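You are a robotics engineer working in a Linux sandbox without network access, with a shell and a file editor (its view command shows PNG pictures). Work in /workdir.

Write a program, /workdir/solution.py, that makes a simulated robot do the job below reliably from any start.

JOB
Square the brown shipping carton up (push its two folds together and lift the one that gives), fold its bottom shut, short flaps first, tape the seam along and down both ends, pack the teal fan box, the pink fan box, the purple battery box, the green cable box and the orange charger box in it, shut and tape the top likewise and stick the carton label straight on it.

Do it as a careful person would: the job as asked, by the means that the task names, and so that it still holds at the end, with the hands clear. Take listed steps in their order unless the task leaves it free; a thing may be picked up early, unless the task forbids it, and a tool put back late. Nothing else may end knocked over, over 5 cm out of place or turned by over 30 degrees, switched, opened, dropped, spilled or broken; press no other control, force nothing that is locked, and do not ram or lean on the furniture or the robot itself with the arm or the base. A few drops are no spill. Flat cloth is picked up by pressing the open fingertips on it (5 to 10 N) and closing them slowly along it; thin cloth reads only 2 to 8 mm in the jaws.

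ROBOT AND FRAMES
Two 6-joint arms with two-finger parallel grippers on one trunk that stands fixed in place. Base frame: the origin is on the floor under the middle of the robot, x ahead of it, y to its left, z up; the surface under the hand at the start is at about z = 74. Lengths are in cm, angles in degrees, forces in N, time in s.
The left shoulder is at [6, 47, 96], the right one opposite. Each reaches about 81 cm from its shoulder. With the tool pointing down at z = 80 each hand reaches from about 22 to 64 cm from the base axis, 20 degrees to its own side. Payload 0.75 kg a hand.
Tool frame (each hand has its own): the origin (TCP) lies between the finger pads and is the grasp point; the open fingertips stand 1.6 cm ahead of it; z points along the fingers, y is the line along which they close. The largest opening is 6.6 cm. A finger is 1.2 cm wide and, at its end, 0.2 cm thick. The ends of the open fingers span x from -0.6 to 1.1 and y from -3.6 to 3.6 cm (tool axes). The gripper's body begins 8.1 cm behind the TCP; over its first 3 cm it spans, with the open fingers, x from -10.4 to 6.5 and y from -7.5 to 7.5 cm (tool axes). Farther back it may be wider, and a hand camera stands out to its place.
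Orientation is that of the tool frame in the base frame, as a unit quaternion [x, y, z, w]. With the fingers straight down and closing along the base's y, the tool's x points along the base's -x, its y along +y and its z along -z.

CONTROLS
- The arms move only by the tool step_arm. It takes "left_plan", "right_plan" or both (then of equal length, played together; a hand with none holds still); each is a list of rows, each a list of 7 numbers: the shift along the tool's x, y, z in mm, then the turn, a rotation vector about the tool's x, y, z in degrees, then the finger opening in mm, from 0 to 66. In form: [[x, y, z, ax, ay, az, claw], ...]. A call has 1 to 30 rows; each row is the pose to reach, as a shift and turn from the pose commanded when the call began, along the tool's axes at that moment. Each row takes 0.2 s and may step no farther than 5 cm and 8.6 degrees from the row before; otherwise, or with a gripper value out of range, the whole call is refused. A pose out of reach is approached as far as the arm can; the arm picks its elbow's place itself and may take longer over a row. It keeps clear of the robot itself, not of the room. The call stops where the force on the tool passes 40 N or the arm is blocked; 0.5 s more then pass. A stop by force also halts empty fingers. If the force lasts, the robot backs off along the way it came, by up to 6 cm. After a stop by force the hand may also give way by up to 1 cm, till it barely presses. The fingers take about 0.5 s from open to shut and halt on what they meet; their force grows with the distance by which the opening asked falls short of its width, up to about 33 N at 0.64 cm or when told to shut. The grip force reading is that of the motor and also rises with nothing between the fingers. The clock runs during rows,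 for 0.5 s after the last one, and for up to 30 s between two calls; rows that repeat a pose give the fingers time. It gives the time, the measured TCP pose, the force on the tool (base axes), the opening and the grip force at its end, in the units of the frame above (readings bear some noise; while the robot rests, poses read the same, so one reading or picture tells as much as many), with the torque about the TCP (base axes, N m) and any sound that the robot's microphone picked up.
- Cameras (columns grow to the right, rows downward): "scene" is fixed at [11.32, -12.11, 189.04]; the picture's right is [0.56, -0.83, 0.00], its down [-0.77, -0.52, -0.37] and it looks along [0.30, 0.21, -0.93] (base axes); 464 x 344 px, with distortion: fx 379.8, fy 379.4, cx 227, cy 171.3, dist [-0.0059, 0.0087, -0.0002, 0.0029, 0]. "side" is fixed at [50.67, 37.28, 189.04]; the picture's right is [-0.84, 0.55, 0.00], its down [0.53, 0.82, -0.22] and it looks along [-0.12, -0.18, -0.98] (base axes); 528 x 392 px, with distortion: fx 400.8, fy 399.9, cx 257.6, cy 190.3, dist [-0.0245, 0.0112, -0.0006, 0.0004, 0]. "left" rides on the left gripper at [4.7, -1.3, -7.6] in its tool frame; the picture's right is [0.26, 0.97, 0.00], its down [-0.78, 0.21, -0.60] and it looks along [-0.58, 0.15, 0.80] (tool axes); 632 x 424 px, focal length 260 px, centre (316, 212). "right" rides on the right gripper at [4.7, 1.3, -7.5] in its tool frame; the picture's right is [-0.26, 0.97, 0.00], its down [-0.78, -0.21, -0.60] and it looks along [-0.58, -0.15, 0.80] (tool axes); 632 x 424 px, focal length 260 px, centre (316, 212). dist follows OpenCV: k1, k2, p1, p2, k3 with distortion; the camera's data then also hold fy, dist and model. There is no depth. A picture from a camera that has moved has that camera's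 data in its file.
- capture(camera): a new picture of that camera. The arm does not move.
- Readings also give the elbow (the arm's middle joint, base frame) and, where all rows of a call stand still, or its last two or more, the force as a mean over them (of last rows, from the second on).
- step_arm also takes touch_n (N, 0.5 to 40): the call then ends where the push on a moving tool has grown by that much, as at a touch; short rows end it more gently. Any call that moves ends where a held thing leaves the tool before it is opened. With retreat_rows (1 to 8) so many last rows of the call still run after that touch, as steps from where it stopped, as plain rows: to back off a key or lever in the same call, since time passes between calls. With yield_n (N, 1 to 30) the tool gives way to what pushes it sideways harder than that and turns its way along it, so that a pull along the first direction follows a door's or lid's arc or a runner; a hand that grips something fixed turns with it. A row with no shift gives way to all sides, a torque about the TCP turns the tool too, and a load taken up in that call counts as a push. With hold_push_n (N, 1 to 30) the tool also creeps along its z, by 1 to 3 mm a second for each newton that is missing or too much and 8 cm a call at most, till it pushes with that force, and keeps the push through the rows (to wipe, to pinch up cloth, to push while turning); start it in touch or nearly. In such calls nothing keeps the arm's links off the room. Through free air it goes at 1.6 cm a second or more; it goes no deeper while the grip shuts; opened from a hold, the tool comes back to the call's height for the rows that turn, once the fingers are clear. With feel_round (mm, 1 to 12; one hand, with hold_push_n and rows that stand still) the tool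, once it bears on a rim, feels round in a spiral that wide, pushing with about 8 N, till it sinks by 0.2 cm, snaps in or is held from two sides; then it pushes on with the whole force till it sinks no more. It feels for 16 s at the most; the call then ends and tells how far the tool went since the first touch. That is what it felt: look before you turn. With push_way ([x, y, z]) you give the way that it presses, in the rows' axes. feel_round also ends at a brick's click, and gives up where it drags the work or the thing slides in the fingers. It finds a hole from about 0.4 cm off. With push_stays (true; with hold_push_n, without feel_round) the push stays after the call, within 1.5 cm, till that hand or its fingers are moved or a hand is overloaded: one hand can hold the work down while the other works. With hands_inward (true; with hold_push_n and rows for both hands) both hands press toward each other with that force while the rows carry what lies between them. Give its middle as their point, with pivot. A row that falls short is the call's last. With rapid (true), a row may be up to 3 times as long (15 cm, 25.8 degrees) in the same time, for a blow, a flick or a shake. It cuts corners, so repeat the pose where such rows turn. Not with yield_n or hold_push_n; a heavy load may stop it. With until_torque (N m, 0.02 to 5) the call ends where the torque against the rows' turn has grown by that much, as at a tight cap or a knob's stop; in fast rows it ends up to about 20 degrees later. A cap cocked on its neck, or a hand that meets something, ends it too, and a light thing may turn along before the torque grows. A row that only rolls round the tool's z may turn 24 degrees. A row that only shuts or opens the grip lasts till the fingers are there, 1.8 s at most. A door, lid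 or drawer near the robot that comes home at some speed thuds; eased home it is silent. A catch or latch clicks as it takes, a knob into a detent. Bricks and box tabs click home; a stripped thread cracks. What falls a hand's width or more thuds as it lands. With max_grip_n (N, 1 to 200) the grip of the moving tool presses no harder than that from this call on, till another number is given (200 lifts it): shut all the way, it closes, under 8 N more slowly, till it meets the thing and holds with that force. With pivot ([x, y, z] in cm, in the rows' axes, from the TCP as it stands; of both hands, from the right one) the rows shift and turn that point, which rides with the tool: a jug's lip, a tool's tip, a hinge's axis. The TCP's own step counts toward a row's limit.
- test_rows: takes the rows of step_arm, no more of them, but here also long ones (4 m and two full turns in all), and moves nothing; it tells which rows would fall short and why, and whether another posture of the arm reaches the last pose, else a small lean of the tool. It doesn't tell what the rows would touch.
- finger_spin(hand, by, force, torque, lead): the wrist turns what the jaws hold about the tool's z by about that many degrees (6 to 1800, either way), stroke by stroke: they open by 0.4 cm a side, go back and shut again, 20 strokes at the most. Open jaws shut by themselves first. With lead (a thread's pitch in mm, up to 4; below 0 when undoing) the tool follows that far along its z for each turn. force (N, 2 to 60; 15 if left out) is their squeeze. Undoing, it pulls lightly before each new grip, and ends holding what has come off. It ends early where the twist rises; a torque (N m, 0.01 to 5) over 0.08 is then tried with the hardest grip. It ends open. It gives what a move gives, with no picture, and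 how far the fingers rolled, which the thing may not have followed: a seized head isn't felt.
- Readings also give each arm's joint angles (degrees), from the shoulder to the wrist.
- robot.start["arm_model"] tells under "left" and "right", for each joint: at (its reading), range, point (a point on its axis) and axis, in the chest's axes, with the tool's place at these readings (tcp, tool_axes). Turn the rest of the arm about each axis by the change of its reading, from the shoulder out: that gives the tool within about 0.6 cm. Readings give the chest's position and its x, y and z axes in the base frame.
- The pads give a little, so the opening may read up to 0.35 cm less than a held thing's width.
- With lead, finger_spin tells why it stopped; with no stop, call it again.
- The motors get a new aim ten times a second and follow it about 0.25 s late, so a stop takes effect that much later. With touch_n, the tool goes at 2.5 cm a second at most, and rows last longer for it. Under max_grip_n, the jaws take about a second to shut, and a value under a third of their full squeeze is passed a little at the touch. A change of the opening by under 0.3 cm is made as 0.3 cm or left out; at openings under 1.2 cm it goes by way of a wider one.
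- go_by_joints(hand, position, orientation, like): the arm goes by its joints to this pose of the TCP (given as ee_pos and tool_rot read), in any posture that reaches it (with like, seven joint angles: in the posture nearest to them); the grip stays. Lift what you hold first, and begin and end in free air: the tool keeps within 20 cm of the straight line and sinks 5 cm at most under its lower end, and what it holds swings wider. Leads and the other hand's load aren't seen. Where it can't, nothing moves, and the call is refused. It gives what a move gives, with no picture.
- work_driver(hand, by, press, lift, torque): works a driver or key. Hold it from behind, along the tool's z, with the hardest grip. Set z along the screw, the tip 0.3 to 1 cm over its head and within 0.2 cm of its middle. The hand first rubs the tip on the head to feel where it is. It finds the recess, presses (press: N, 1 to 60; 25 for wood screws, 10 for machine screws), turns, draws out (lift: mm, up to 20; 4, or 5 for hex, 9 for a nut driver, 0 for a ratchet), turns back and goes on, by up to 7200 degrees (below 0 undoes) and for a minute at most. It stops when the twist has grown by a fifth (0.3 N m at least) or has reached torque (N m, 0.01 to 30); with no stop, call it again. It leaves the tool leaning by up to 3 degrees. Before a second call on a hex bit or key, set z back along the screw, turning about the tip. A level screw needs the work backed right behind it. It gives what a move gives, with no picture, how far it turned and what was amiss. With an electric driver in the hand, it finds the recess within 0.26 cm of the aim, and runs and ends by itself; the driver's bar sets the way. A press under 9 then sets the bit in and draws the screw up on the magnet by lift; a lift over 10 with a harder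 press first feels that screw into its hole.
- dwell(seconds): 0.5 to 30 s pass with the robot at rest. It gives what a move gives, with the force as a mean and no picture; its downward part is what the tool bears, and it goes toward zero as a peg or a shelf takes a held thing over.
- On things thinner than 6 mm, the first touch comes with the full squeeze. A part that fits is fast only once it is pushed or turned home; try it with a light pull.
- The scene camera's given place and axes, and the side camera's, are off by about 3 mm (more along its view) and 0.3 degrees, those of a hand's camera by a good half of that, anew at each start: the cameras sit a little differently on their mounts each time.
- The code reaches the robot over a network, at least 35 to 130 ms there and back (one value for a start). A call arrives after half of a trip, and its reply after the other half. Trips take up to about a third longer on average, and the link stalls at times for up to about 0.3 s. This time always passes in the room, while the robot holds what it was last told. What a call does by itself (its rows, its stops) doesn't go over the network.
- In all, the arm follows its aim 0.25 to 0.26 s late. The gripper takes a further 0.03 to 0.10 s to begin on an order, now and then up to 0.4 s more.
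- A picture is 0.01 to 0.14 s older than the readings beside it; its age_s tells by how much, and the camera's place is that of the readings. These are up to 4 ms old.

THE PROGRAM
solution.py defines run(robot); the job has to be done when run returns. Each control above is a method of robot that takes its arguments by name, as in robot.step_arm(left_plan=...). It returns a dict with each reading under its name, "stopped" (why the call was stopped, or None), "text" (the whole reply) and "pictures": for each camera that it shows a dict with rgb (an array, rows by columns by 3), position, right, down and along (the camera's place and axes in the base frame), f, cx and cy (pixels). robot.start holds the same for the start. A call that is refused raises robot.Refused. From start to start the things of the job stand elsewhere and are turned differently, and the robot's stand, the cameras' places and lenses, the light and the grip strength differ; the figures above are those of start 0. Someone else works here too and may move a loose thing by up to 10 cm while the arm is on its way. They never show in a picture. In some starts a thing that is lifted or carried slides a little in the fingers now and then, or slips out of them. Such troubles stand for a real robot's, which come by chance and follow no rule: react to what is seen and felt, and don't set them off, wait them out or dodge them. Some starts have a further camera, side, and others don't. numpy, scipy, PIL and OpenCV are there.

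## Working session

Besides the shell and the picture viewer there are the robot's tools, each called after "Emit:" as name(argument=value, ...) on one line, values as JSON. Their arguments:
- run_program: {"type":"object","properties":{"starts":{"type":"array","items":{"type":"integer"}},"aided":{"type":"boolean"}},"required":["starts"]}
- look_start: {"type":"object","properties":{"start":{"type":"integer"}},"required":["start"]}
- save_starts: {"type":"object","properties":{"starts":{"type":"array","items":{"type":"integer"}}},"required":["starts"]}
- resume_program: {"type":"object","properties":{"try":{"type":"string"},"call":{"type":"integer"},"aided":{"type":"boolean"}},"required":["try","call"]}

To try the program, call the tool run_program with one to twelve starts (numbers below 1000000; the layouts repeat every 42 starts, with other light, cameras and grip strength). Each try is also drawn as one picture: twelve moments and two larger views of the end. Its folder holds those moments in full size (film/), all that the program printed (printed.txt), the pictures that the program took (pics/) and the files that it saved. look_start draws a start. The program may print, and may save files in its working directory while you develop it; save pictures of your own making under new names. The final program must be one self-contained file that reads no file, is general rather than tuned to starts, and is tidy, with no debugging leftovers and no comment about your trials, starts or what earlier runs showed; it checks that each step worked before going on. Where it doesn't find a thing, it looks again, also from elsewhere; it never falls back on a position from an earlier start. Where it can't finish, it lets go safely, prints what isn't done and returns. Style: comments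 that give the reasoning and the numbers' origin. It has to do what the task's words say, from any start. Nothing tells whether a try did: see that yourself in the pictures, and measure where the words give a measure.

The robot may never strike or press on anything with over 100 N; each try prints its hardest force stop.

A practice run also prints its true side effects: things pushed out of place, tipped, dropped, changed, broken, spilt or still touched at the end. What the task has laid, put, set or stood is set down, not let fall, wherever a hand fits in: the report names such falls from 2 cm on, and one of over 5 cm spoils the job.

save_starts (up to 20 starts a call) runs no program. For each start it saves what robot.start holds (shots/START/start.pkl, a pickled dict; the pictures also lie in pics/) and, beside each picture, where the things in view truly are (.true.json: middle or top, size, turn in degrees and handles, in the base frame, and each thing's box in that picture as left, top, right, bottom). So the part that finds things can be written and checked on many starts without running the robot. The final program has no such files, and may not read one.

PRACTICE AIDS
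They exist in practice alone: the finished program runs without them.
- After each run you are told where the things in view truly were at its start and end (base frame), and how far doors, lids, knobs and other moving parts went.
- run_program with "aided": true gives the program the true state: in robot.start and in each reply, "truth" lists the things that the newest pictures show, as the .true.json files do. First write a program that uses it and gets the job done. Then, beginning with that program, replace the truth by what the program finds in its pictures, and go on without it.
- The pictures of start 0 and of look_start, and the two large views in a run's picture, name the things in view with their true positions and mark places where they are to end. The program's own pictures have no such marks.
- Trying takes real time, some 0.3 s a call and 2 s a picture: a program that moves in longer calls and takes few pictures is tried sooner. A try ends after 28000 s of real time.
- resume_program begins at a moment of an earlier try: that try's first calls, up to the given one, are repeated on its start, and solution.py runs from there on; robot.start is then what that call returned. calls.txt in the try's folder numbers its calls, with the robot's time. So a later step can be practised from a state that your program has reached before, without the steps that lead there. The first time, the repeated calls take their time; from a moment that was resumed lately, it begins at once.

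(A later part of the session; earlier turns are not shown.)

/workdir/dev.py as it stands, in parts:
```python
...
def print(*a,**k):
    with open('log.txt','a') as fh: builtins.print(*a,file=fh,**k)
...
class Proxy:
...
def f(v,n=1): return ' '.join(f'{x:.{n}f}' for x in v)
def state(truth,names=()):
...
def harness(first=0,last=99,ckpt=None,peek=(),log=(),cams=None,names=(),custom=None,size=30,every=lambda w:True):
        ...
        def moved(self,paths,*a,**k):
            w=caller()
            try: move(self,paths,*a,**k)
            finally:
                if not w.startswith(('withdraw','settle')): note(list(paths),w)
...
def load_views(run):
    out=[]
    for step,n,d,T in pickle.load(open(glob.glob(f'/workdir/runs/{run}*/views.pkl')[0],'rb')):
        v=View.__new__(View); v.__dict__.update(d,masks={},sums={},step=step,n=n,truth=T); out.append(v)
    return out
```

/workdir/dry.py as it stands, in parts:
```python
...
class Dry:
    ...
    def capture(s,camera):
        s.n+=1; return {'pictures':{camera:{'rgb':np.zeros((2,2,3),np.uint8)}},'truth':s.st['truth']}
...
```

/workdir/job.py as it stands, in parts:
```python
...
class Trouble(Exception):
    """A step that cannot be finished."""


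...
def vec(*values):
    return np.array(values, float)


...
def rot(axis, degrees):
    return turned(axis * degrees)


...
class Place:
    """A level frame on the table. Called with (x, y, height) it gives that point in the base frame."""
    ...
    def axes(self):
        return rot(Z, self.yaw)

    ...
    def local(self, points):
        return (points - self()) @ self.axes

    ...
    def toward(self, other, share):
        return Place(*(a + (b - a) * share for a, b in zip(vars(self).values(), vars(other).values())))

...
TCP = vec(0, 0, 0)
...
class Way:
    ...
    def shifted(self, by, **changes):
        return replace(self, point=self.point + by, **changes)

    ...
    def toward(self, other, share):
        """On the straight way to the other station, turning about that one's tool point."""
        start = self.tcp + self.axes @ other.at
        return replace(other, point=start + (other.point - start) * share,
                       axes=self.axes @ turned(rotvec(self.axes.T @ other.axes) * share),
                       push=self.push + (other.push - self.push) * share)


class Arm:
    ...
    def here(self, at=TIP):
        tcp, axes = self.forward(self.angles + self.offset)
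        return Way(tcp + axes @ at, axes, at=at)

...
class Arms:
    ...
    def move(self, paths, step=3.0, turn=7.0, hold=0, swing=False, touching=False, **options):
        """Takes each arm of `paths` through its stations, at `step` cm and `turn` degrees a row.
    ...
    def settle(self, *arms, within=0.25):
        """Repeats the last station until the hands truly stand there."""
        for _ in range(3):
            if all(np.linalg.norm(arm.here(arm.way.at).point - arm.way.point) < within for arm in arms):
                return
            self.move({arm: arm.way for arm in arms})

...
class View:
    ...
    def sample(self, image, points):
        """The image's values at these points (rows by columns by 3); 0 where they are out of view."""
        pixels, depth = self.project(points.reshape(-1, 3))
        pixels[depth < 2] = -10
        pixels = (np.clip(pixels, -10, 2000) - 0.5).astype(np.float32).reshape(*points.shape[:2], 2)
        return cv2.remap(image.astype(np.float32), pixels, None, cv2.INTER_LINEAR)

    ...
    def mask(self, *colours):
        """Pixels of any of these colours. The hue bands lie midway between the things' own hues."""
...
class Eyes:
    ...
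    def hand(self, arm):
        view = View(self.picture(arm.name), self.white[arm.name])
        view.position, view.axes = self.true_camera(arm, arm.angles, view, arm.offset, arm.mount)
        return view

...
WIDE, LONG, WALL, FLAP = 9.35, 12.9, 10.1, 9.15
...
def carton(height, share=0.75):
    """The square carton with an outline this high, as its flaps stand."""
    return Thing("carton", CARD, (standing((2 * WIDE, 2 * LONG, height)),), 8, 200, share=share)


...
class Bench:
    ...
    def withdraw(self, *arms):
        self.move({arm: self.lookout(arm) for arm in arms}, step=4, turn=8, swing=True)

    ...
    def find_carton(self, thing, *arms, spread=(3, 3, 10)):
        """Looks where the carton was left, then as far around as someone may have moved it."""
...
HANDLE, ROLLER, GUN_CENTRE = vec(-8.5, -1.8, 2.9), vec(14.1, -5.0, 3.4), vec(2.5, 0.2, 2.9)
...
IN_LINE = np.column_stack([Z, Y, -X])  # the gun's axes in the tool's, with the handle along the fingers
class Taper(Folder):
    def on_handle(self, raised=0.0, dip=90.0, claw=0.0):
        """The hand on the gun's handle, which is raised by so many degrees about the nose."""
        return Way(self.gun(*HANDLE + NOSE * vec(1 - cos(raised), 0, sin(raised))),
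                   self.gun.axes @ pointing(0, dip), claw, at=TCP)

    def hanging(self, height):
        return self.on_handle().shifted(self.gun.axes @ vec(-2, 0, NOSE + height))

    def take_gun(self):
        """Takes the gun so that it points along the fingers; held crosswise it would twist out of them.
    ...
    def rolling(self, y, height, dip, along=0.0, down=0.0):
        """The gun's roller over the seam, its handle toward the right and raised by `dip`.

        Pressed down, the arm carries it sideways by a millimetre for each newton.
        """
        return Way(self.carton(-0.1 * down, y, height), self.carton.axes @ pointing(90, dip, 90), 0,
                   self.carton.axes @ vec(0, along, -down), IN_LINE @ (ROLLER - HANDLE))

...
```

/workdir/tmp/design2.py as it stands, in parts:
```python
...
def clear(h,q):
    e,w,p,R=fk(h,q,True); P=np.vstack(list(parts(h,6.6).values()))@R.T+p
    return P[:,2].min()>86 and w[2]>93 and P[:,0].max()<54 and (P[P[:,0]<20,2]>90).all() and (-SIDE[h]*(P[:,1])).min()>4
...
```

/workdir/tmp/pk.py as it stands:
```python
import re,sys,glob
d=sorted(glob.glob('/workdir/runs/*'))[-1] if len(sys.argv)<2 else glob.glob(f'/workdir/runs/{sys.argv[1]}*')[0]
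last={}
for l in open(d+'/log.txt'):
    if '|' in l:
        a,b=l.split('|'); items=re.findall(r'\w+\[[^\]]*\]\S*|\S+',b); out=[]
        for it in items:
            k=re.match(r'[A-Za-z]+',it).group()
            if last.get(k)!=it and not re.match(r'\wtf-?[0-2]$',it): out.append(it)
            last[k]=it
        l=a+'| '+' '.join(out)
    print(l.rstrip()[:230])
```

```bash
cd /workdir; python3 tmp/pk.py | sed -E 's/p\[[^]]*\] //; s/C\[[^]]*\][^ ]*//' | cut -c1-150
```

```text
resumed, hands off by 0.03  ftf1
approach tape gun [ 39.  -28.5  10.9] [ 38.9 -28.6  10.7]
#119 take_gun:1192 R e[0.2 0.0 0.0] F[1 0 2] o5.6 |  gun[39.1 -28.4 76.9]11/0 roller[51.8 -25.9 69.3]11
#120 take_gun:1193 R e[0.2 0.0 -0.0] F[-1 -2 2] o2.2 |  gun[39.1 -28.4 76.9]12/0 roller[51.7 -25.7 69.3]11
#121 take_gun:1195 R e[-0.2 -0.1 -0.7] F[5 2 -5] o2.2 | gun[45.4 -27.2 87.1]11/50 roller[47.8 -26.7 72.3]61
#122 take_gun:1197 R e[0.1 -0.1 0.2] F[-2 -2 -7] o2.2 | gun[29.7 -30.6 94.8]-4/89 roller[21.8 -30.0 82.1]102
#123 lay_strip:1228 R e[-0.1 -0.1 0.1] F[-4 0 -6] o2.2 | gun[36.7 -19.8 111.6]96/90 roller[36.2 -14.8 97.5]51
#124 lay_strip:1229 R e[-0.5 0.1 0.0] F[-4 -4 -7] o2.2 | gun[34.0 2.1 110.2]96/90 roller[33.3 8.4 96.6]46
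   ! 127 {'heard': 'rip'}
#127 lay_strip:1231 R e[0.3 -0.3 0.1] F[4 4 5] o2.3 | gun[34.0 0.4 107.3]95/89 roller[33.3 8.2 94.6]39
   ! 128 {'heard': 'rip'}
#128 lay_strip:1232 R e[0.6 -0.7 0.1] F[2 2 8] o2.3 | gun[34.9 -5.8 107.3]94/88 roller[34.4 2.0 94.5]39
   ! 129 {'heard': 'rip, rip'}
#129 lay_strip:1233 R e[0.2 -0.4 -0.2] F[3 3 6] o2.3 | gun[35.8 -16.8 106.0]95/89 roller[35.0 -7.1 94.6]30
#130 lay_strip:1234 R e[0.3 -0.9 -0.5] F[-2 2 -4] o2.2 |  gun[36.9 -20.1 104.6]95/90 roller[36.1 -11.5 92.4]35
   ! 131 {'heard': 'rip'}
#131 lay_strip:1235 R e[0.4 -0.4 0.2] F[4 -7 -1] o2.3 | gun[36.7 -17.8 102.8]95/90 roller[36.0 -9.5 90.4]37
   ! 132 {'heard': 'rip'}
#132 lay_strip:1236 R e[0.5 -0.4 0.0] F[2 -8 0] o2.3 | gun[36.6 -17.8 97.3]95/90 roller[35.9 -9.7 84.8]37
#133 lay_strip:1237 R e[0.3 0.0 0.7] F[-4 -9 -0] o2.3 | gun[36.2 -13.3 100.8]91/88 roller[36.2 -13.2 85.8]70
   ! 134 {'heard': 'snap'}
#134 lay_strip:1238 R e[0.0 0.0 0.0] F[5 3 -2] o2.3 | gun[36.8 -19.9 100.1]92/88 roller[36.8 -20.1 85.1]71
#135 lay_strip:1239 R e[-0.5 0.2 -0.0] F[-4 -2 -6] o2.3 | gun[36.3 -18.5 100.2]91/89 roller[36.3 -19.9 85.3]76
approach tape gun [ 38.9 -28.6  10.7] [ 39.3 -28.6  10.3]
#144 take_gun:1192 R e[0.1 0.1 0.0] F[1 1 2] o5.6 | gun[39.5 -28.5 76.9]11/0 roller[52.2 -26.0 69.3]11
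#145 take_gun:1193 R e[0.1 0.0 -0.0] F[-1 -0 2] o2.2 |
#146 take_gun:1195 R e[-0.2 -0.2 -0.2] F[-0 4 0] o2.2 | gun[45.7 -27.5 87.3]10/52 roller[47.6 -27.2 72.5]63
#147 take_gun:1197 R e[0.1 -0.0 0.2] F[-3 -2 -5] o2.2 | gun[29.8 -30.5 94.6]-176/91 roller[36.8 -30.0 81.4]99
#148 lay_strip:1228 R e[-0.2 -0.0 -0.1] F[-3 0 -8] o2.2 | gun[30.8 -20.4 111.2]100/92 roller[29.9 -15.4 97.1]51
#149 lay_strip:1229 R e[-0.4 0.1 0.1] F[-3 -4 -7] o2.2 | gun[28.2 1.5 110.2]100/92 roller[27.1 7.7 96.6]46
#152 lay_strip:1231 R e[0.4 -0.4 0.2] F[3 2 6] o2.2 | gun[28.3 -0.6 107.4]97/90 roller[27.4 7.0 94.5]40
#153 lay_strip:1232 R e[0.6 -0.8 0.1] F[3 3 5] o2.3 | gun[29.0 -6.8 107.3]97/90 roller[28.1 0.9 94.5]39
#154 lay_strip:1233 R e[0.2 -1.0 -0.5] F[3 -3 4] o2.3 | gun[30.0 -18.3 105.9]97/90 roller[28.9 -8.9 94.3]31
#155 lay_strip:1234 R e[0.2 -0.6 -0.5] F[-0 1 -3] o2.2 |  gun[31.1 -20.8 104.7]96/90 roller[30.2 -12.3 92.4]36
#156 lay_strip:1235 R e[-0.0 -0.0 0.4] F[4 -6 -2] o2.3 | gun[30.7 -18.4 103.1]96/91 roller[29.8 -10.2 90.6]37
#157 lay_strip:1236 R e[-0.0 -0.1 0.1] F[1 -6 -1] o2.3 | gun[30.6 -18.4 97.6]97/90 roller[29.6 -10.1 85.2]37
#158 lay_strip:1237 R e[-0.0 0.4 0.5] F[-2 -7 -2] o2.3 | gun[30.2 -13.8 100.8]96/90 roller[30.2 -13.8 85.8]70
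#159 lay_strip:1238 R e[0.0 0.2 0.3] F[4 3 -3] o2.2 | gun[31.2 -20.2 100.7]97/90 roller[31.1 -19.6 85.8]68
#160 lay_strip:1239 R e[-0.5 0.1 -0.0] F[-4 -2 -7] o2.2 | gun[30.6 -19.0 100.5]99/91 roller[30.7 -19.8 85.6]74
approach tape gun [ 39.3 -28.6  10.3] [ 39.3 -28.9   9.7]
#169 take_gun:1192 R e[0.2 -0.0 -0.1] F[1 0 1] o5.6 | gun[39.5 -28.8 76.9]10/0 roller[52.2 -26.6 69.3]11
#170 take_gun:1193 R e[0.1 -0.1 -0.2] F[-1 -0 4] o2.2 | gun[39.5 -28.8 76.9]11/0 roller[52.2 -26.3 69.3]11
#171 take_gun:1195 R e[-0.3 0.0 -0.3] F[1 3 -2] o2.2 | gun[45.7 -27.7 87.3]10/52 roller[47.6 -27.4 72.5]63
#172 take_gun:1197 R e[0.3 -0.2 -0.1] F[-3 -2 -6] o2.2 | gun[30.1 -30.9 94.5]-161/91 roller[37.5 -28.4 81.7]102
#173 lay_strip:1228 R e[-0.3 0.0 0.0] F[-5 -1 -8] o2.2 | gun[42.0 -19.0 111.5]100/92 roller[41.1 -13.8 97.5]50
#174 lay_strip:1229 R e[-0.2 0.1 0.2] F[-6 -5 -7] o2.2 | gun[39.6 2.7 110.3]100/92 roller[38.5 9.1 96.8]45
#176 lay_strip:1231 R e[0.2 -0.2 -0.1] F[5 5 7] o2.3 | gun[39.5 1.0 107.3]97/89 roller[38.6 8.7 94.5]39
#177 lay_strip:1232 R e[0.9 -0.8 -0.1] F[4 4 8] o2.3 | gun[40.6 -5.5 107.4]96/89 roller[39.8 2.2 94.6]39
#178 lay_strip:1233 R e[0.2 -0.6 -0.5] F[4 2 6] o2.3 | gun[41.4 -16.5 106.0]97/90 roller[40.2 -7.1 94.4]31
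#179 lay_strip:1234 R e[0.5 -1.2 -0.7] F[-0 0 -4] o2.2 | gun[42.7 -20.1 104.8]96/90 roller[41.8 -11.8 92.4]37
#180 lay_strip:1235 R e[0.2 -0.2 -0.0] F[6 -7 -2] o2.3 | btf3 gun[42.3 -17.3 103.0]97/91 roller[41.3 -9.0 90.6]37
#181 lay_strip:1236 R e[0.2 -0.2 -0.1] F[0 -6 -0] o2.3 | gun[42.1 -17.3 97.6]97/90 roller[41.1 -9.1 85.1]37
#182 lay_strip:1237 R e[0.2 0.3 0.4] F[-4 -6 -2] o2.3 | gun[41.7 -12.6 100.9]96/90 roller[41.7 -12.8 85.9]71
#183 lay_strip:1238 R e[0.4 -0.3 -0.3] F[7 2 -2] o2.3 | gun[42.9 -19.6 100.3]96/90 roller[43.0 -20.1 85.3]72
#184 lay_strip:1239 R e[-0.2 0.1 0.2] F[-5 -2 -7] o2.3 | gun[42.2 -18.1 100.9]96/90 roller[42.4 -19.6 86.0]76
```

```bash
cd /workdir; ls runs/092*/pics | tail -3; grep -c . runs/092*/log.txt; cat runs/092*/printed.txt | head; ls tmp | head -80 | tr '\n' ' '; cp runs/092*/pics/$(ls runs/092*/pics | grep png | tail -1) tmp/m1.png
```

```text
204_right.png
231_right.json
231_right.png
55
ba.py ba2.py calA.pkl cal_prog.py calfit.py cls.py colours.py db.py design.py design2.py dry exp_tape.py fl.py gauge.py hues.py lay.py layouts.pkl m1.png m2.png mont.py mv.py pal.py pk.py plate.py rg.py room.py rp.py scene.png side.png stiff.py stiff2.py summ.py t1.py t2.py t3.py t4.py t5.py tr0.pkl tr13.pkl tr5.pkl 
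```

View /workdir/tmp/m1.png

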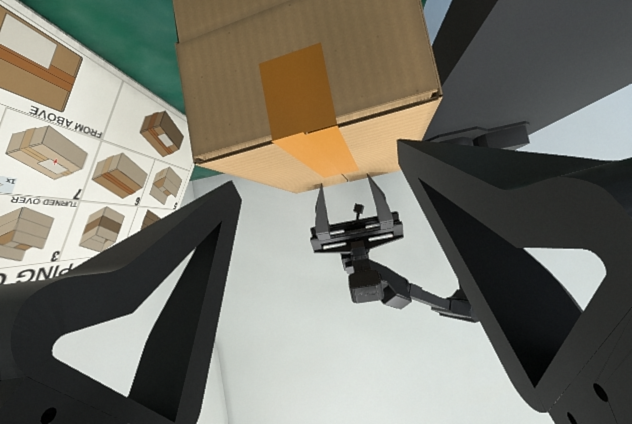

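```bash
cd /workdir; cat > tmp/exp_tape.py <<'E'
import sys
sys.path.insert(0,'/workdir')
from dev import *
def custom(J,P):
    J.withdraw(J.right); J.find_carton(carton(19.4),J.right); c=J.carton; R=J.right; high=20.5
    def probe(x=0,yaw=0,roll=0,dip=45,down=8):
        def w(y,h,d=0):
            J.carton=c.moved(x); a=J.rolling(y,h,dip,0,d); J.carton=c
            return replace(a,axes=rot(Z,yaw)@rot(c.axes@Y,roll)@a.axes)
        J.move({R:w(2,high+2.5)}); J.arms.settle(R); J.arms.heard.clear()
        J.move({R:[w(2,high+.5),w(0,high-.8,down),w(-2,high-.8,down)]},step=.8,hold=1)
        P.capture(camera='scene')
        print('probe',x,yaw,roll,dip,down,J.arms.heard,f(R.force,0),[s for s in state(P.truth,('gun',)).replace(' gun','|gun').split('|') if 'gun' in s])
        if J.arms.heard: return True
        J.move({R:w(-2,high+2.5)})
    def finish(top=19.4):
        right,out,self=R,-LONG-1.1,J
        self.move({right: self.rolling(-5, high - 0.8, 45, -3, 8)}, step=1)
        self.move({right: self.rolling(out - 0.5, high - 0.8, 36, -1, 8)}, step=1)
        self.move({right: self.rolling(out - 2, high + 0.4, 31, -2, 1)}, step=0.6)
        self.move({right: [self.rolling(out - 1.5, top, 30, 0, 1), self.rolling(out + 0.4, top - 0.2, 30, 6, 2)]}, step=0.8)
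        self.move({right: self.rolling(out + 0.4, top - 5.5, 30, 6, 3)}, step=1)
        self.move({right: [self.rolling(out - 0.6, top - 5.8, 48, 4, 3), self.rolling(out - 2.2, top - 6, 65, 3, 2)]}, step=1.5, turn=4)
        self.move({right: [self.rolling(out - 4, top - 6, 65, 0, 1), self.rolling(out - 9, top - 6, 65)]}, step=1.5)
        self.move({right: self.rolling(-20, high+4, 50)}); print('finished',J.arms.heard)
    J.take_gun(); J.move({R:J.rolling(-20,high+4,50)},swing=True)
    for key,vals in (('x',(-3.5,-2.5,-1.8,-1.2,-.6,0)),('x',(3.5,2.5,1.8,1.2,.6)),('roll',(-12,-8,-5,-2)),('roll',(12,8,5,2)),('yaw',(25,18,12,6)),('down',(0.1,2,4,6)),('dip',(62,56,50))):
        for v in vals:
            if probe(**{key:v}): finish(); break
run=harness(4,4,ckpt='081',names=('gun',),custom=custom)
E
cp tmp/exp_tape.py solution.py
```

```text
(no output)
```

Emit:
resume_program(try="081_start13", call=112, aided=true)

```text
start 13: the program ran to its end; ended at 354 s after 130 calls; force stops 0; side effects: set carton back bottom is still touched; set carton front bottom is still touched; set gun is still touched; picture: runs/093_start13/film.png
truly, at the start (base frame, cm): brown shipping carton middle [31.7, 21.4, 74.2], turned -85.0 degrees; teal fan box middle [54.3, 35.9, 77.3], turned 176.0 degrees; brown shipping carton inside top [27.3, 21.0, 83.3], turned -85.0 degrees; pink fan box middle [52.5, 50.7, 77.3], turned -108.0 degrees; purple battery box middle [24.6, 47.3, 75.2], turned 79.0 degrees; green cable box middle [35.6, 38.8, 75.2], turned -166.0 degrees; orange charger box middle [32.9, 48.0, 75.7], turned -128.0 degrees; carton label middle [59.6, -34.6, 81.5], turned -96.0 degrees; brown shipping carton back wall middle [33.1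, 3.4, 75.2], turned to 178.0 degrees (shut 90.0, open 0.0); brown shipping carton back bottom flap middle [23.5, 2.7, 75.2], turned to 0.0 degrees (shut 90.0, open 0.0); brown shipping carton right wall middle [33.4, -0.1, 74.5], turned to 2.0 degrees (shut 90.0, open 0.0); brown shipping carton right bottom flap middle [24.2, -0.8, 74.5], turned to -0.0 degrees (shut 90.0, open 0.0); brown shipping carton back top flap middle [42.7, 4.2, 75.2], turned to 0.0 degrees (shut 90.0, open 0.0); brown shipping carton right top flap middle [42.6, 0.7, 74.5], turned to -0.0 degrees (shut 90.0, open 0.0); brown shipping carton front bottom flap middle [22.1, 20.6, 74.2], turned to 0.0 degrees (shut 90.0, open 0.0); brown shipping carton left wall middle [31.4, 24.9, 74.9], turned to 2.0 degrees (shut 90.0, open 0.0)
truly, at the end (base frame, cm): brown shipping carton middle [25.3, 3.8, 88.1], turned -83.0 degrees; teal fan box middle [54.6, 35.8, 77.3], turned 177.0 degrees; brown shipping carton inside top [34.4, 4.9, 92.6], turned -83.0 degrees; pink fan box middle [52.5, 50.7, 77.3], turned -108.0 degrees; purple battery box middle [24.6, 47.3, 75.2], turned 79.0 degrees; green cable box middle [35.6, 38.8, 75.2], turned -166.0 degrees; orange charger box middle [32.9, 48.0, 75.7], turned -128.0 degrees; carton label middle [59.6, -34.6, 81.5], turned -96.0 degrees; brown shipping carton left bottom flap middle [33.3, 12.7, 92.8], turned to 90.0 degrees (shut 90.0, open 0.0); brown shipping carton left wall middle [32.9, 17.2, 88.1], turned to 88.3 degrees (shut 90.0, open 0.0); brown shipping carton front bottom flap middle [29.8, 4.4, 93.2], turned to 90.3 degrees (shut 90.0, open 0.0); brown shipping carton back bottom flap middle [39.0, 4.9, 93.2], turned to 90.3 degrees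 (shut 90.0, open 0.0); red tape gun middle [36.8, -19.8, 109.8], turned 93.0 degrees; brown shipping carton back wall middle [43.6, 5.5, 88.1], turned to 91.7 degrees (shut 90.0, open 0.0); brown shipping carton right bottom flap middle [35.5, -3.4, 92.8], turned to 90.0 degrees (shut 90.0, open 0.0); brown shipping carton back top flap middle [43.4, 5.5, 78.5], turned to 2.7 degrees (shut 90.0, open 0.0)
truly, parts that move: brown shipping carton back wall turns from 90 (shut) to 0 (open) degrees: 178 at the start, 91.7 to 178 on the way, 91.7 at the end; brown shipping carton back bottom flap turns from 90 (shut) to 0 (open) degrees: 0 at the start, 0 to 90.3 on the way, 90.3 at the end; brown shipping carton right wall turns from 90 (shut) to 0 (open) degrees: 2 at the start, 2 to 88 on the way, 88 at the end; brown shipping carton right bottom flap turns from 90 (shut) to 0 (open) degrees: -0 at the start, -0 to 90 on the way, 90 at the end; brown shipping carton back top flap turns from 90 (shut) to 0 (open) degrees: 0 at the start, 0 to 2.8 on the way, 2.7 at the end; brown shipping carton right top flap turns from 90 (shut) to 0 (open) degrees: -0 at the start, -0 to -0 on the way, -0 at the end; brown shipping carton front bottom flap turns from 90 (shut) to 0 (open) degrees: 0 at the start, 0 to 90.3 on the way, 90.3 at the end; brown shipping carton left wall turns from 90 (shut) to 0 (open) degrees: 2 at the start, 2 to 88.3 on the way, 88.3 at the end
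```

```bash
cd /workdir; python3 tmp/pk.py | grep -v '^   !' | cut -c1-190
```

```text
resumed, hands off by 0.03 C[24.9 3.8 88.1]-83/90 ftf1
approach tape gun [ 39.  -28.5  10.9] [ 38.9 -28.5  10.8]
probe -3.5 0 0 45 8 [] 3 3 4 ['gun[30.7 -3.3 107.3]93/88 roller[30.3 4.4 94.5]39']
probe -2.5 0 0 45 8 [] 2 4 4 ['gun[31.8 -2.9 107.3]94/88 roller[31.3 4.8 94.5]39']
probe -1.8 0 0 45 8 [] 3 5 4 ['gun[32.6 -2.7 107.3]95/89 roller[31.9 5.2 94.6]39']
probe -1.2 0 0 45 8 [] 4 3 5 ['gun[32.7 -2.8 107.3]95/89 roller[32.0 5.0 94.5]39']
probe -0.6 0 0 45 8 ['rip'] 2 4 5 ['gun[33.6 -2.6 107.3]95/89 roller[32.9 5.2 94.6]39']
finished ['rip', 'rip', 'rip, rip', 'rip', 'rip', 'snap']
probe 3.5 0 0 45 8 [] 3 4 7 ['gun[37.3 -2.0 107.3]95/89 roller[36.6 5.7 94.5]39']
probe 2.5 0 0 45 8 [] 3 4 6 ['gun[36.6 -2.2 107.3]94/88 roller[36.0 5.7 94.6]39']
probe 1.8 0 0 45 8 [] 4 5 6 ['gun[36.0 -2.2 107.2]94/88 roller[35.5 5.6 94.4]39']
probe 1.2 0 0 45 8 ['rip'] 3 4 5 ['gun[35.3 -2.1 107.3]93/87 roller[34.9 5.7 94.5]39']
finished ['rip', 'rip', 'rip, rip', 'rip', 'rip', 'snap']
probe 0 0 -12 45 8 [] 2 4 5 ['gun[32.2 -2.8 106.9]77/72 roller[34.1 5.3 94.5]37']
probe 0 0 -8 45 8 [] 3 4 4 ['gun[33.3 -2.5 107.0]78/74 roller[35.0 5.5 94.5]37']
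probe 0 0 -5 45 8 [] 3 4 3 ['gun[34.2 -2.5 107.1]80/77 roller[35.6 5.4 94.5]38']
probe 0 0 -2 45 8 [] 3 5 5 ['gun[35.0 -2.1 107.2]83/80 roller[36.0 5.8 94.5]39']
probe 0 0 12 45 8 [] 3 4 7 ['gun[37.4 -1.6 107.3]97/95 roller[36.4 6.3 94.6]38']
probe 0 0 8 45 8 [] 5 4 5 ['gun[36.7 -1.8 107.3]93/90 roller[36.3 6.0 94.5]39']
probe 0 0 5 45 8 [] 3 3 5 ['gun[36.2 -1.7 107.3]90/89 roller[36.2 6.2 94.6]39']
probe 0 0 2 45 8 ['rip'] 3 3 7 ['gun[35.1 -1.6 107.2]91/87 roller[35.0 6.3 94.5]39']
finished ['rip', 'rip', 'snap, rip', 'rip', 'rip', 'snap']
FAILED in 4 call 242 Trouble('the right hand does not reach [34.  6. 97.]') ['custom:29', 'probe:10', 'move:274', 'joints:212']
```

```bash
cd /workdir; cat > tmp/exp_tape.py <<'E'
import sys
sys.path.insert(0,'/workdir')
from dev import *
def custom(J,P):
    J.withdraw(J.right); J.find_carton(carton(19.4),J.right); c=J.carton; R=J.right; high=20.5
    J.take_gun()
    def look(tag,*arms):
        for a in arms:
            J.eyes.hand(a)
        P.capture(camera='scene')
        g=[t for t in P.truth if 'gun' in t['name']][0]; h=R.here(TCP)
        LOG.append((tag,P.n,g,h)); print(tag,P.n,g)
    for dz in (0,-1.2,1.5,3):
        if dz:
            J.move({R:J.hanging(5)},swing=True)
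            J.move({R:[J.on_handle(50,50).shifted(3*Z),J.on_handle(50,50).shifted(dz*Z if dz<0 else 0*Z)]},step=1.5,turn=4,touching=True)
            if dz>0: J.move({R:[J.on_handle(50,50+dz*3)]},step=1.5,turn=4,touching=True)
            J.move({R:[J.on_handle(50,50).toward(J.hanging(4),0.5).shifted(3*Z),J.hanging(4)]},step=1.5,turn=4)
        look('hang',R)
        J.move({R:J.rolling(-20,high+4,50)},swing=True); look('side',R)
        J.move({R:J.rolling(3,high+3,45)}); J.arms.settle(R); look('over',R,J.left)
        J.move({R:J.rolling(-20,high+4,50)})
    pickle.dump(LOG,open('gun.pkl','wb'))
LOG=[]
run=harness(4,4,ckpt='081',names=('gun',),custom=custom)
E
cp tmp/exp_tape.py solution.py; cat tmp/mv.py
```

```text
import sys; sys.path.insert(0,'/workdir')
from dev import *
run=sys.argv[1]; V=load_views(run); sel=[int(a) for a in sys.argv[2:]]
import builtins
if not sel: builtins.print([(v.step,v.n) for v in V])
else:
    S=[Image.fromarray(v.rgb) for v in V if v.n in sel]; k=min(3,len(S))
    W=Image.new('RGB',(632*k,424*-(-len(S)//k)))
    for j,im in enumerate(S): W.paste(im,(j%k*632,j//k*424))
    W.save('/workdir/tmp/m1.png')
```

Emit:
resume_program(try="081_start13", call=112, aided=true)

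```text
start 13: the program ran to its end; ended at 263 s after 67 calls; force stops 0; side effects: set carton back bottom is still touched; set carton front bottom is still touched; set gun is still touched; picture: runs/094_start13/film.png
truly, at the start (base frame, cm): brown shipping carton middle [31.7, 21.4, 74.2], turned -85.0 degrees; teal fan box middle [54.3, 35.9, 77.3], turned 176.0 degrees; brown shipping carton inside top [27.3, 21.0, 83.3], turned -85.0 degrees; pink fan box middle [52.5, 50.7, 77.3], turned -108.0 degrees; purple battery box middle [24.6, 47.3, 75.2], turned 79.0 degrees; green cable box middle [35.6, 38.8, 75.2], turned -166.0 degrees; orange charger box middle [32.9, 48.0, 75.7], turned -128.0 degrees; carton label middle [59.6, -34.6, 81.5], turned -96.0 degrees; brown shipping carton back wall middle [33.1, 3.4, 75.2], turned to 178.0 degrees (shut 90.0, open 0.0); brown shipping carton back bottom flap middle [23.5, 2.7, 75.2], turned to 0.0 degrees (shut 90.0, open 0.0); brown shipping carton right wall middle [33.4, -0.1, 74.5], turned to 2.0 degrees (shut 90.0, open 0.0); brown shipping carton right bottom flap middle [24.2, -0.8, 74.5], turned to -0.0 degrees (shut 90.0, open 0.0); brown shipping carton back top flap middle [42.7, 4.2, 75.2], turned to 0.0 degrees (shut 90.0, open 0.0); brown shipping carton right top flap middle [42.6, 0.7, 74.5], turned to -0.0 degrees (shut 90.0, open 0.0); brown shipping carton front bottom flap middle [22.1, 20.6, 74.2], turned to 0.0 degrees (shut 90.0, open 0.0); brown shipping carton left wall middle [31.4, 24.9, 74.9], turned to 2.0 degrees (shut 90.0, open 0.0)
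truly, at the end (base frame, cm): brown shipping carton middle [25.1, 3.8, 88.1], turned -83.0 degrees; teal fan box middle [54.6, 35.8, 77.3], turned 177.0 degrees; brown shipping carton inside top [34.2, 4.9, 92.6], turned -83.0 degrees; pink fan box middle [52.5, 50.7, 77.3], turned -108.0 degrees; purple battery box middle [24.6, 47.3, 75.2], turned 79.0 degrees; green cable box middle [35.6, 38.8, 75.2], turned -166.0 degrees; orange charger box middle [32.9, 48.0, 75.7], turned -128.0 degrees; carton label middle [59.6, -34.6, 81.5], turned -96.0 degrees; brown shipping carton left bottom flap middle [33.2, 12.6, 92.8], turned to 90.0 degrees (shut 90.0, open 0.0); brown shipping carton left wall middle [32.8, 17.2, 88.1], turned to 88.2 degrees (shut 90.0, open 0.0); brown shipping carton front bottom flap middle [29.7, 4.3, 93.2], turned to 90.3 degrees (shut 90.0, open 0.0); brown shipping carton back bottom flap middle [38.9, 4.9, 93.2], turned to 90.3 degrees (shut 90.0, open 0.0); red tape gun middle [37.6, -19.9, 111.6], turned 91.0 degrees; brown shipping carton back wall middle [43.4, 5.4, 88.1], turned to 91.8 degrees (shut 90.0, open 0.0); brown shipping carton right bottom flap middle [35.4, -3.5, 92.8], turned to 90.0 degrees (shut 90.0, open 0.0); brown shipping carton back top flap middle [43.2, 5.4, 78.5], turned to 2.2 degrees (shut 90.0, open 0.0)
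truly, parts that move: brown shipping carton back wall turns from 90 (shut) to 0 (open) degrees: 178 at the start, 91.8 to 178 on the way, 91.8 at the end; brown shipping carton back bottom flap turns from 90 (shut) to 0 (open) degrees: 0 at the start, 0 to 90.3 on the way, 90.3 at the end; brown shipping carton right wall turns from 90 (shut) to 0 (open) degrees: 2 at the start, 2 to 88 on the way, 88 at the end; brown shipping carton right bottom flap turns from 90 (shut) to 0 (open) degrees: -0 at the start, -0 to 90 on the way, 90 at the end; brown shipping carton back top flap turns from 90 (shut) to 0 (open) degrees: 0 at the start, 0 to 2.3 on the way, 2.2 at the end; brown shipping carton right top flap turns from 90 (shut) to 0 (open) degrees: -0 at the start, -0 to -0 on the way, -0 at the end; brown shipping carton front bottom flap turns from 90 (shut) to 0 (open) degrees: 0 at the start, 0 to 90.3 on the way, 90.3 at the end; brown shipping carton left wall turns from 90 (shut) to 0 (open) degrees: 2 at the start, 2 to 88.2 on the way, 88.2 at the end
```

```bash
cd /workdir; python3 tmp/pk.py | cut -c1-230; python3 - <<'E'
import sys
sys.path.insert(0,'/workdir')
from dev import *
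V=load_views('094')[3:]
import builtins; builtins.print([v.n for v in V])
W=Image.new('RGB',(1896,848))
for i,v in enumerate([V[0],V[2],V[3],V[4],V[8],V[12]]): W.paste(Image.fromarray(v.rgb),(i%3*632,i//3*424))
W.save('tmp/m1.png')
E
```

```text
resumed, hands off by 0.03 C[24.9 3.8 88.1]-83/90 ftf1
approach tape gun [ 39.  -28.5  10.9] [ 38.9 -28.5  10.8]
hang 124 {'name': 'red tape gun', 'centre': [29.8, -30.8, 94.6], 'size': [30.7, 12.5, 5.8], 'yaw': -26.0, 'tilt': 89, 'foot_top_z': [79.1, 110.0], 'handles': [[29.9, -32.4, 103.9]]}
side 127 {'name': 'red tape gun', 'centre': [36.8, -19.7, 111.6], 'size': [30.7, 12.5, 5.8], 'yaw': 96.0, 'tilt': 90, 'foot_top_z': [95.8, 127.3], 'handles': [[37.6, -27.0, 117.6]]}
over 134 {'name': 'red tape gun', 'centre': [34.4, 2.1, 109.9], 'size': [30.7, 12.5, 5.8], 'yaw': 96.0, 'tilt': 90, 'foot_top_z': [94.7, 125.2], 'handles': [[35.3, -5.7, 115.3]]}
hang 140 {'name': 'red tape gun', 'centre': [29.2, -30.7, 94.3], 'size': [30.7, 12.5, 5.8], 'yaw': -118.0, 'tilt': 91, 'foot_top_z': [78.8, 109.8], 'handles': [[29.7, -32.2, 103.7]]}
side 143 {'name': 'red tape gun', 'centre': [36.7, -19.8, 111.4], 'size': [30.7, 12.5, 5.8], 'yaw': 98.0, 'tilt': 91, 'foot_top_z': [95.6, 127.3], 'handles': [[37.7, -27.0, 117.5]]}
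over 148 {'name': 'red tape gun', 'centre': [34.3, 2.1, 109.9], 'size': [30.7, 12.5, 5.8], 'yaw': 98.0, 'tilt': 91, 'foot_top_z': [94.5, 125.2], 'handles': [[35.4, -5.6, 115.4]]}
hang 155 {'name': 'red tape gun', 'centre': [29.2, -30.8, 94.3], 'size': [30.7, 12.5, 5.8], 'yaw': -123.0, 'tilt': 91, 'foot_top_z': [78.8, 109.8], 'handles': [[29.7, -32.3, 103.7]]}
side 158 {'name': 'red tape gun', 'centre': [36.6, -19.7, 111.4], 'size': [30.7, 12.5, 5.8], 'yaw': 98.0, 'tilt': 91, 'foot_top_z': [95.6, 127.2], 'handles': [[37.6, -27.0, 117.5]]}
over 163 {'name': 'red tape gun', 'centre': [34.3, 1.9, 110.2], 'size': [30.7, 12.5, 5.8], 'yaw': 98.0, 'tilt': 90, 'foot_top_z': [94.9, 125.5], 'handles': [[35.4, -5.8, 115.6]]}
hang 170 {'name': 'red tape gun', 'centre': [29.8, -30.5, 94.5], 'size': [30.7, 12.5, 5.8], 'yaw': 0.0, 'tilt': 87, 'foot_top_z': [78.9, 110.0], 'handles': [[29.6, -32.2, 103.8]]}
side 173 {'name': 'red tape gun', 'centre': [37.2, -19.8, 111.6], 'size': [30.7, 12.5, 5.8], 'yaw': 92.0, 'tilt': 88, 'foot_top_z': [95.6, 127.5], 'handles': [[37.6, -27.1, 117.7]]}
over 178 {'name': 'red tape gun', 'centre': [35.0, 2.0, 110.1], 'size': [30.7, 12.5, 5.8], 'yaw': 91.0, 'tilt': 87, 'foot_top_z': [94.6, 125.5], 'handles': [[35.3, -5.8, 115.5]]}
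[118, 123, 126, 132, 133, 139, 142, 146, 147, 154, 157, 161, 162, 169, 172, 176, 177]
```

View /workdir/tmp/m1.png

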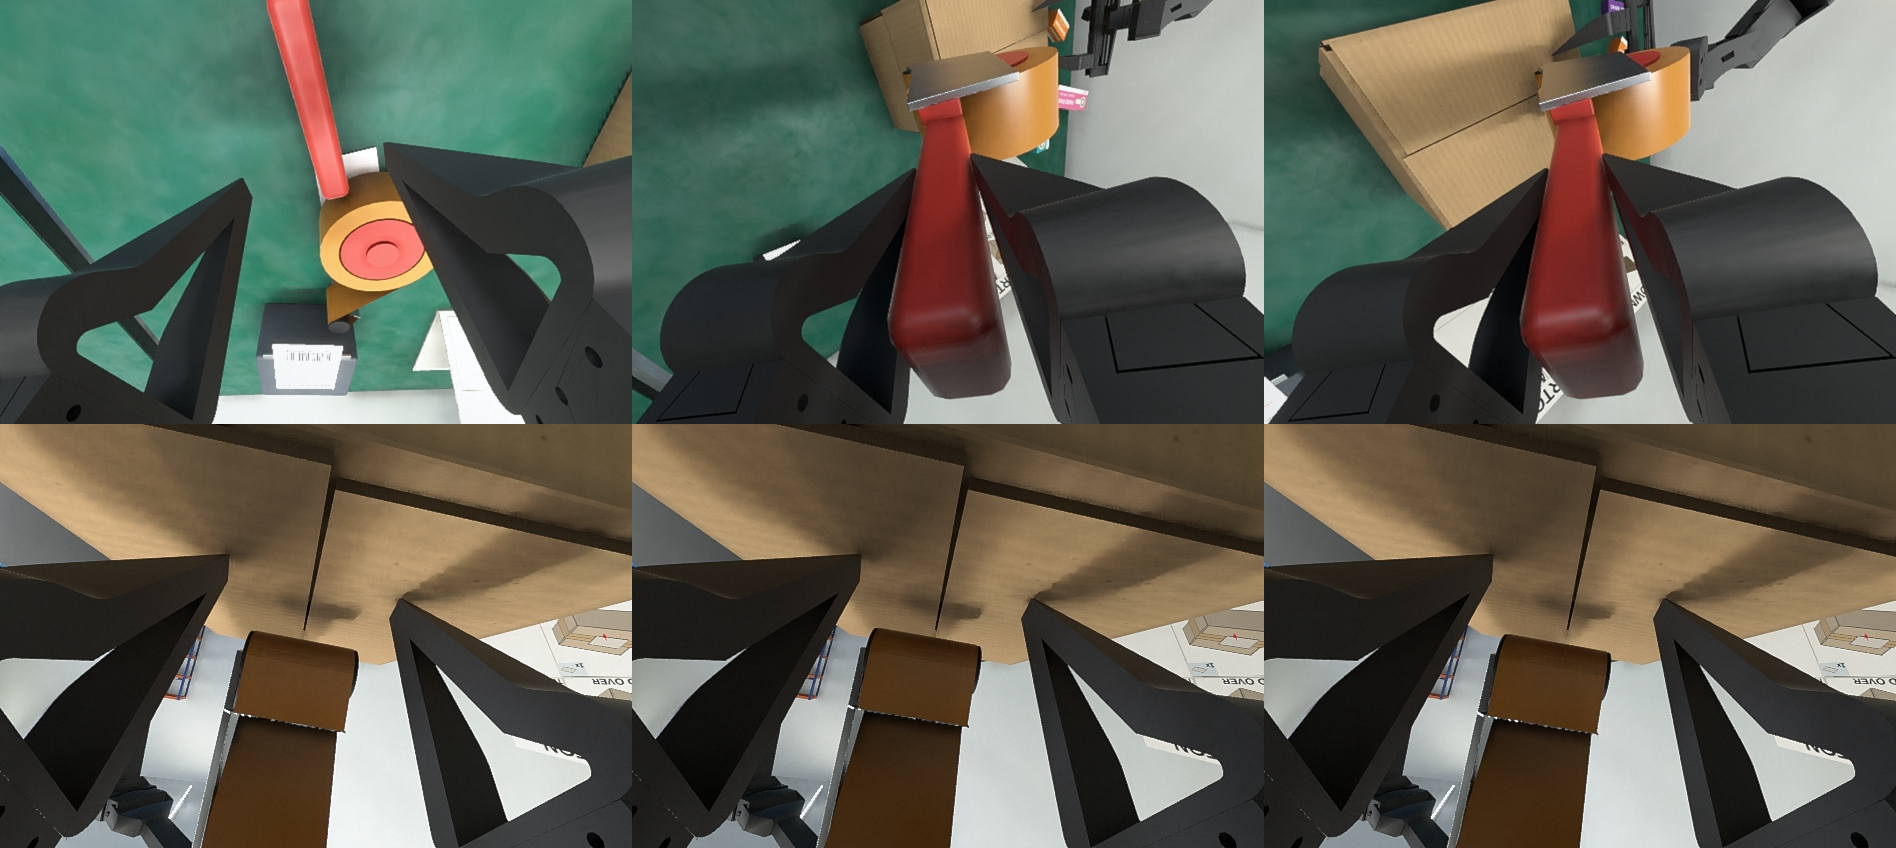

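```bash
cd /workdir; cat > tmp/band.py <<'E'
import sys
sys.path.insert(0,'/workdir')
from dev import *
import builtins; P=builtins.print
V={v.n:v for v in load_views('094')}
L=pickle.load(open(glob.glob('runs/094*/gun.pkl')[0],'rb'))
J=pickle.load(open(glob.glob('runs/086*/ck5.pkl')[0],'rb')); c=J.carton; P(c)
def band(view,image,points,across,width):
    offsets=np.arange(-160,161)/20
    profile=view.sample(image,points[:,None]+offsets[:,None]*across).mean(0)
    inner,outer=(np.convolve(profile,np.ones(k),'same') for k in (int(width*20)|1,int(width*20+16)|1))
    stands=(inner/(width*20)-(outer-inner)/16)*(np.abs(offsets)<4)
    return offsets[stands.argmax()],stands.max()
for tag,n,g,h in L:
    if tag!='over': continue
    v=V[n-1]; hsv=cv2.cvtColor(v.balanced,cv2.COLOR_RGB2HSV)
    roller=h.point+h.axes@(IN_LINE@(ROLLER-HANDLE)); loc=c.local(roller)
    tape=v.mask('brown')&(hsv[...,1]>0.66)
    pts=np.array([c(0,loc[1]+1.1,loc[2]+z) for z in np.linspace(0,2,8)])
    a=band(v,tape,pts,c.axes@X,4.8)
    s=band(v,-np.log(hsv[...,2]+0.02),np.array([c(0,y,19.4) for y in np.linspace(5,11,20)]),c.axes@X,0.3)
    st=state([g],('gun',)); r=vec(*map(float,st.split('roller[')[1].split(']')[0].split()))
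    P(n,'believed',loc,'band',np.round(a,2),'seam',np.round(s,2),'true off',round(Place(34.25,4.6,7).local(r)[0],2), 'cam',c.local(v.position))
    if n==134:
        for nm,(x,y) in dict(nose=(300,250),up=(270,380),card=(250,100),shadow=(100,60),card2=(400,120),far=(370,215),wall=(400,10)).items(): P(nm,hsv[y,x].round(2).tolist())
v=load_views('092')[-1]; hsv=cv2.cvtColor(v.balanced,cv2.COLOR_RGB2HSV)
for nm,(x,y) in dict(leg=(295,90),wall=(220,70),top=(325,155),card=(380,130)).items(): P(nm,[round(float(t),2) for t in hsv[y,x]])
E
python3 tmp/band.py
```

```text
Place(x=np.float64(34.17066757464313), y=np.float64(4.430742255421774), yaw=np.float64(5.969030314014844))
134 believed [ 0.1  3.1 23.3] band [0.4 0.5] seam [0.2 0.7] true off -0.08 cam [ 0.2 16.5 23.4]
nose [27.43000030517578, 0.6100000143051147, 0.41999998688697815]
up [29.520000457763672, 0.7300000190734863, 0.3400000035762787]
card [34.380001068115234, 0.4000000059604645, 0.3799999952316284]
shadow [33.5, 0.4000000059604645, 0.6499999761581421]
card2 [34.279998779296875, 0.3799999952316284, 0.800000011920929]
far [33.13999938964844, 0.3499999940395355, 0.8700000047683716]
wall [35.18000030517578, 0.38999998569488525, 0.3799999952316284]
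148 believed [ 0.1  3.2 23.4] band [0.1 0.5] seam [0.3 0.7] true off -0.4 cam [ 0.2 16.5 23.4]
163 believed [ 0.   3.1 23.6] band [0.1 0.7] seam [0.3 0.7] true off -0.42 cam [ 0.3 16.5 23.4]
178 believed [ 0.2  3.  23.3] band [1.9 0.6] seam [0.3 0.7] true off 1.1 cam [ 0.2 16.5 23.4]
leg [32.29, 0.76, 0.59]
wall [35.6, 0.37, 0.56]
top [31.85, 0.62, 1.05]
card [32.92, 0.35, 1.02]
```

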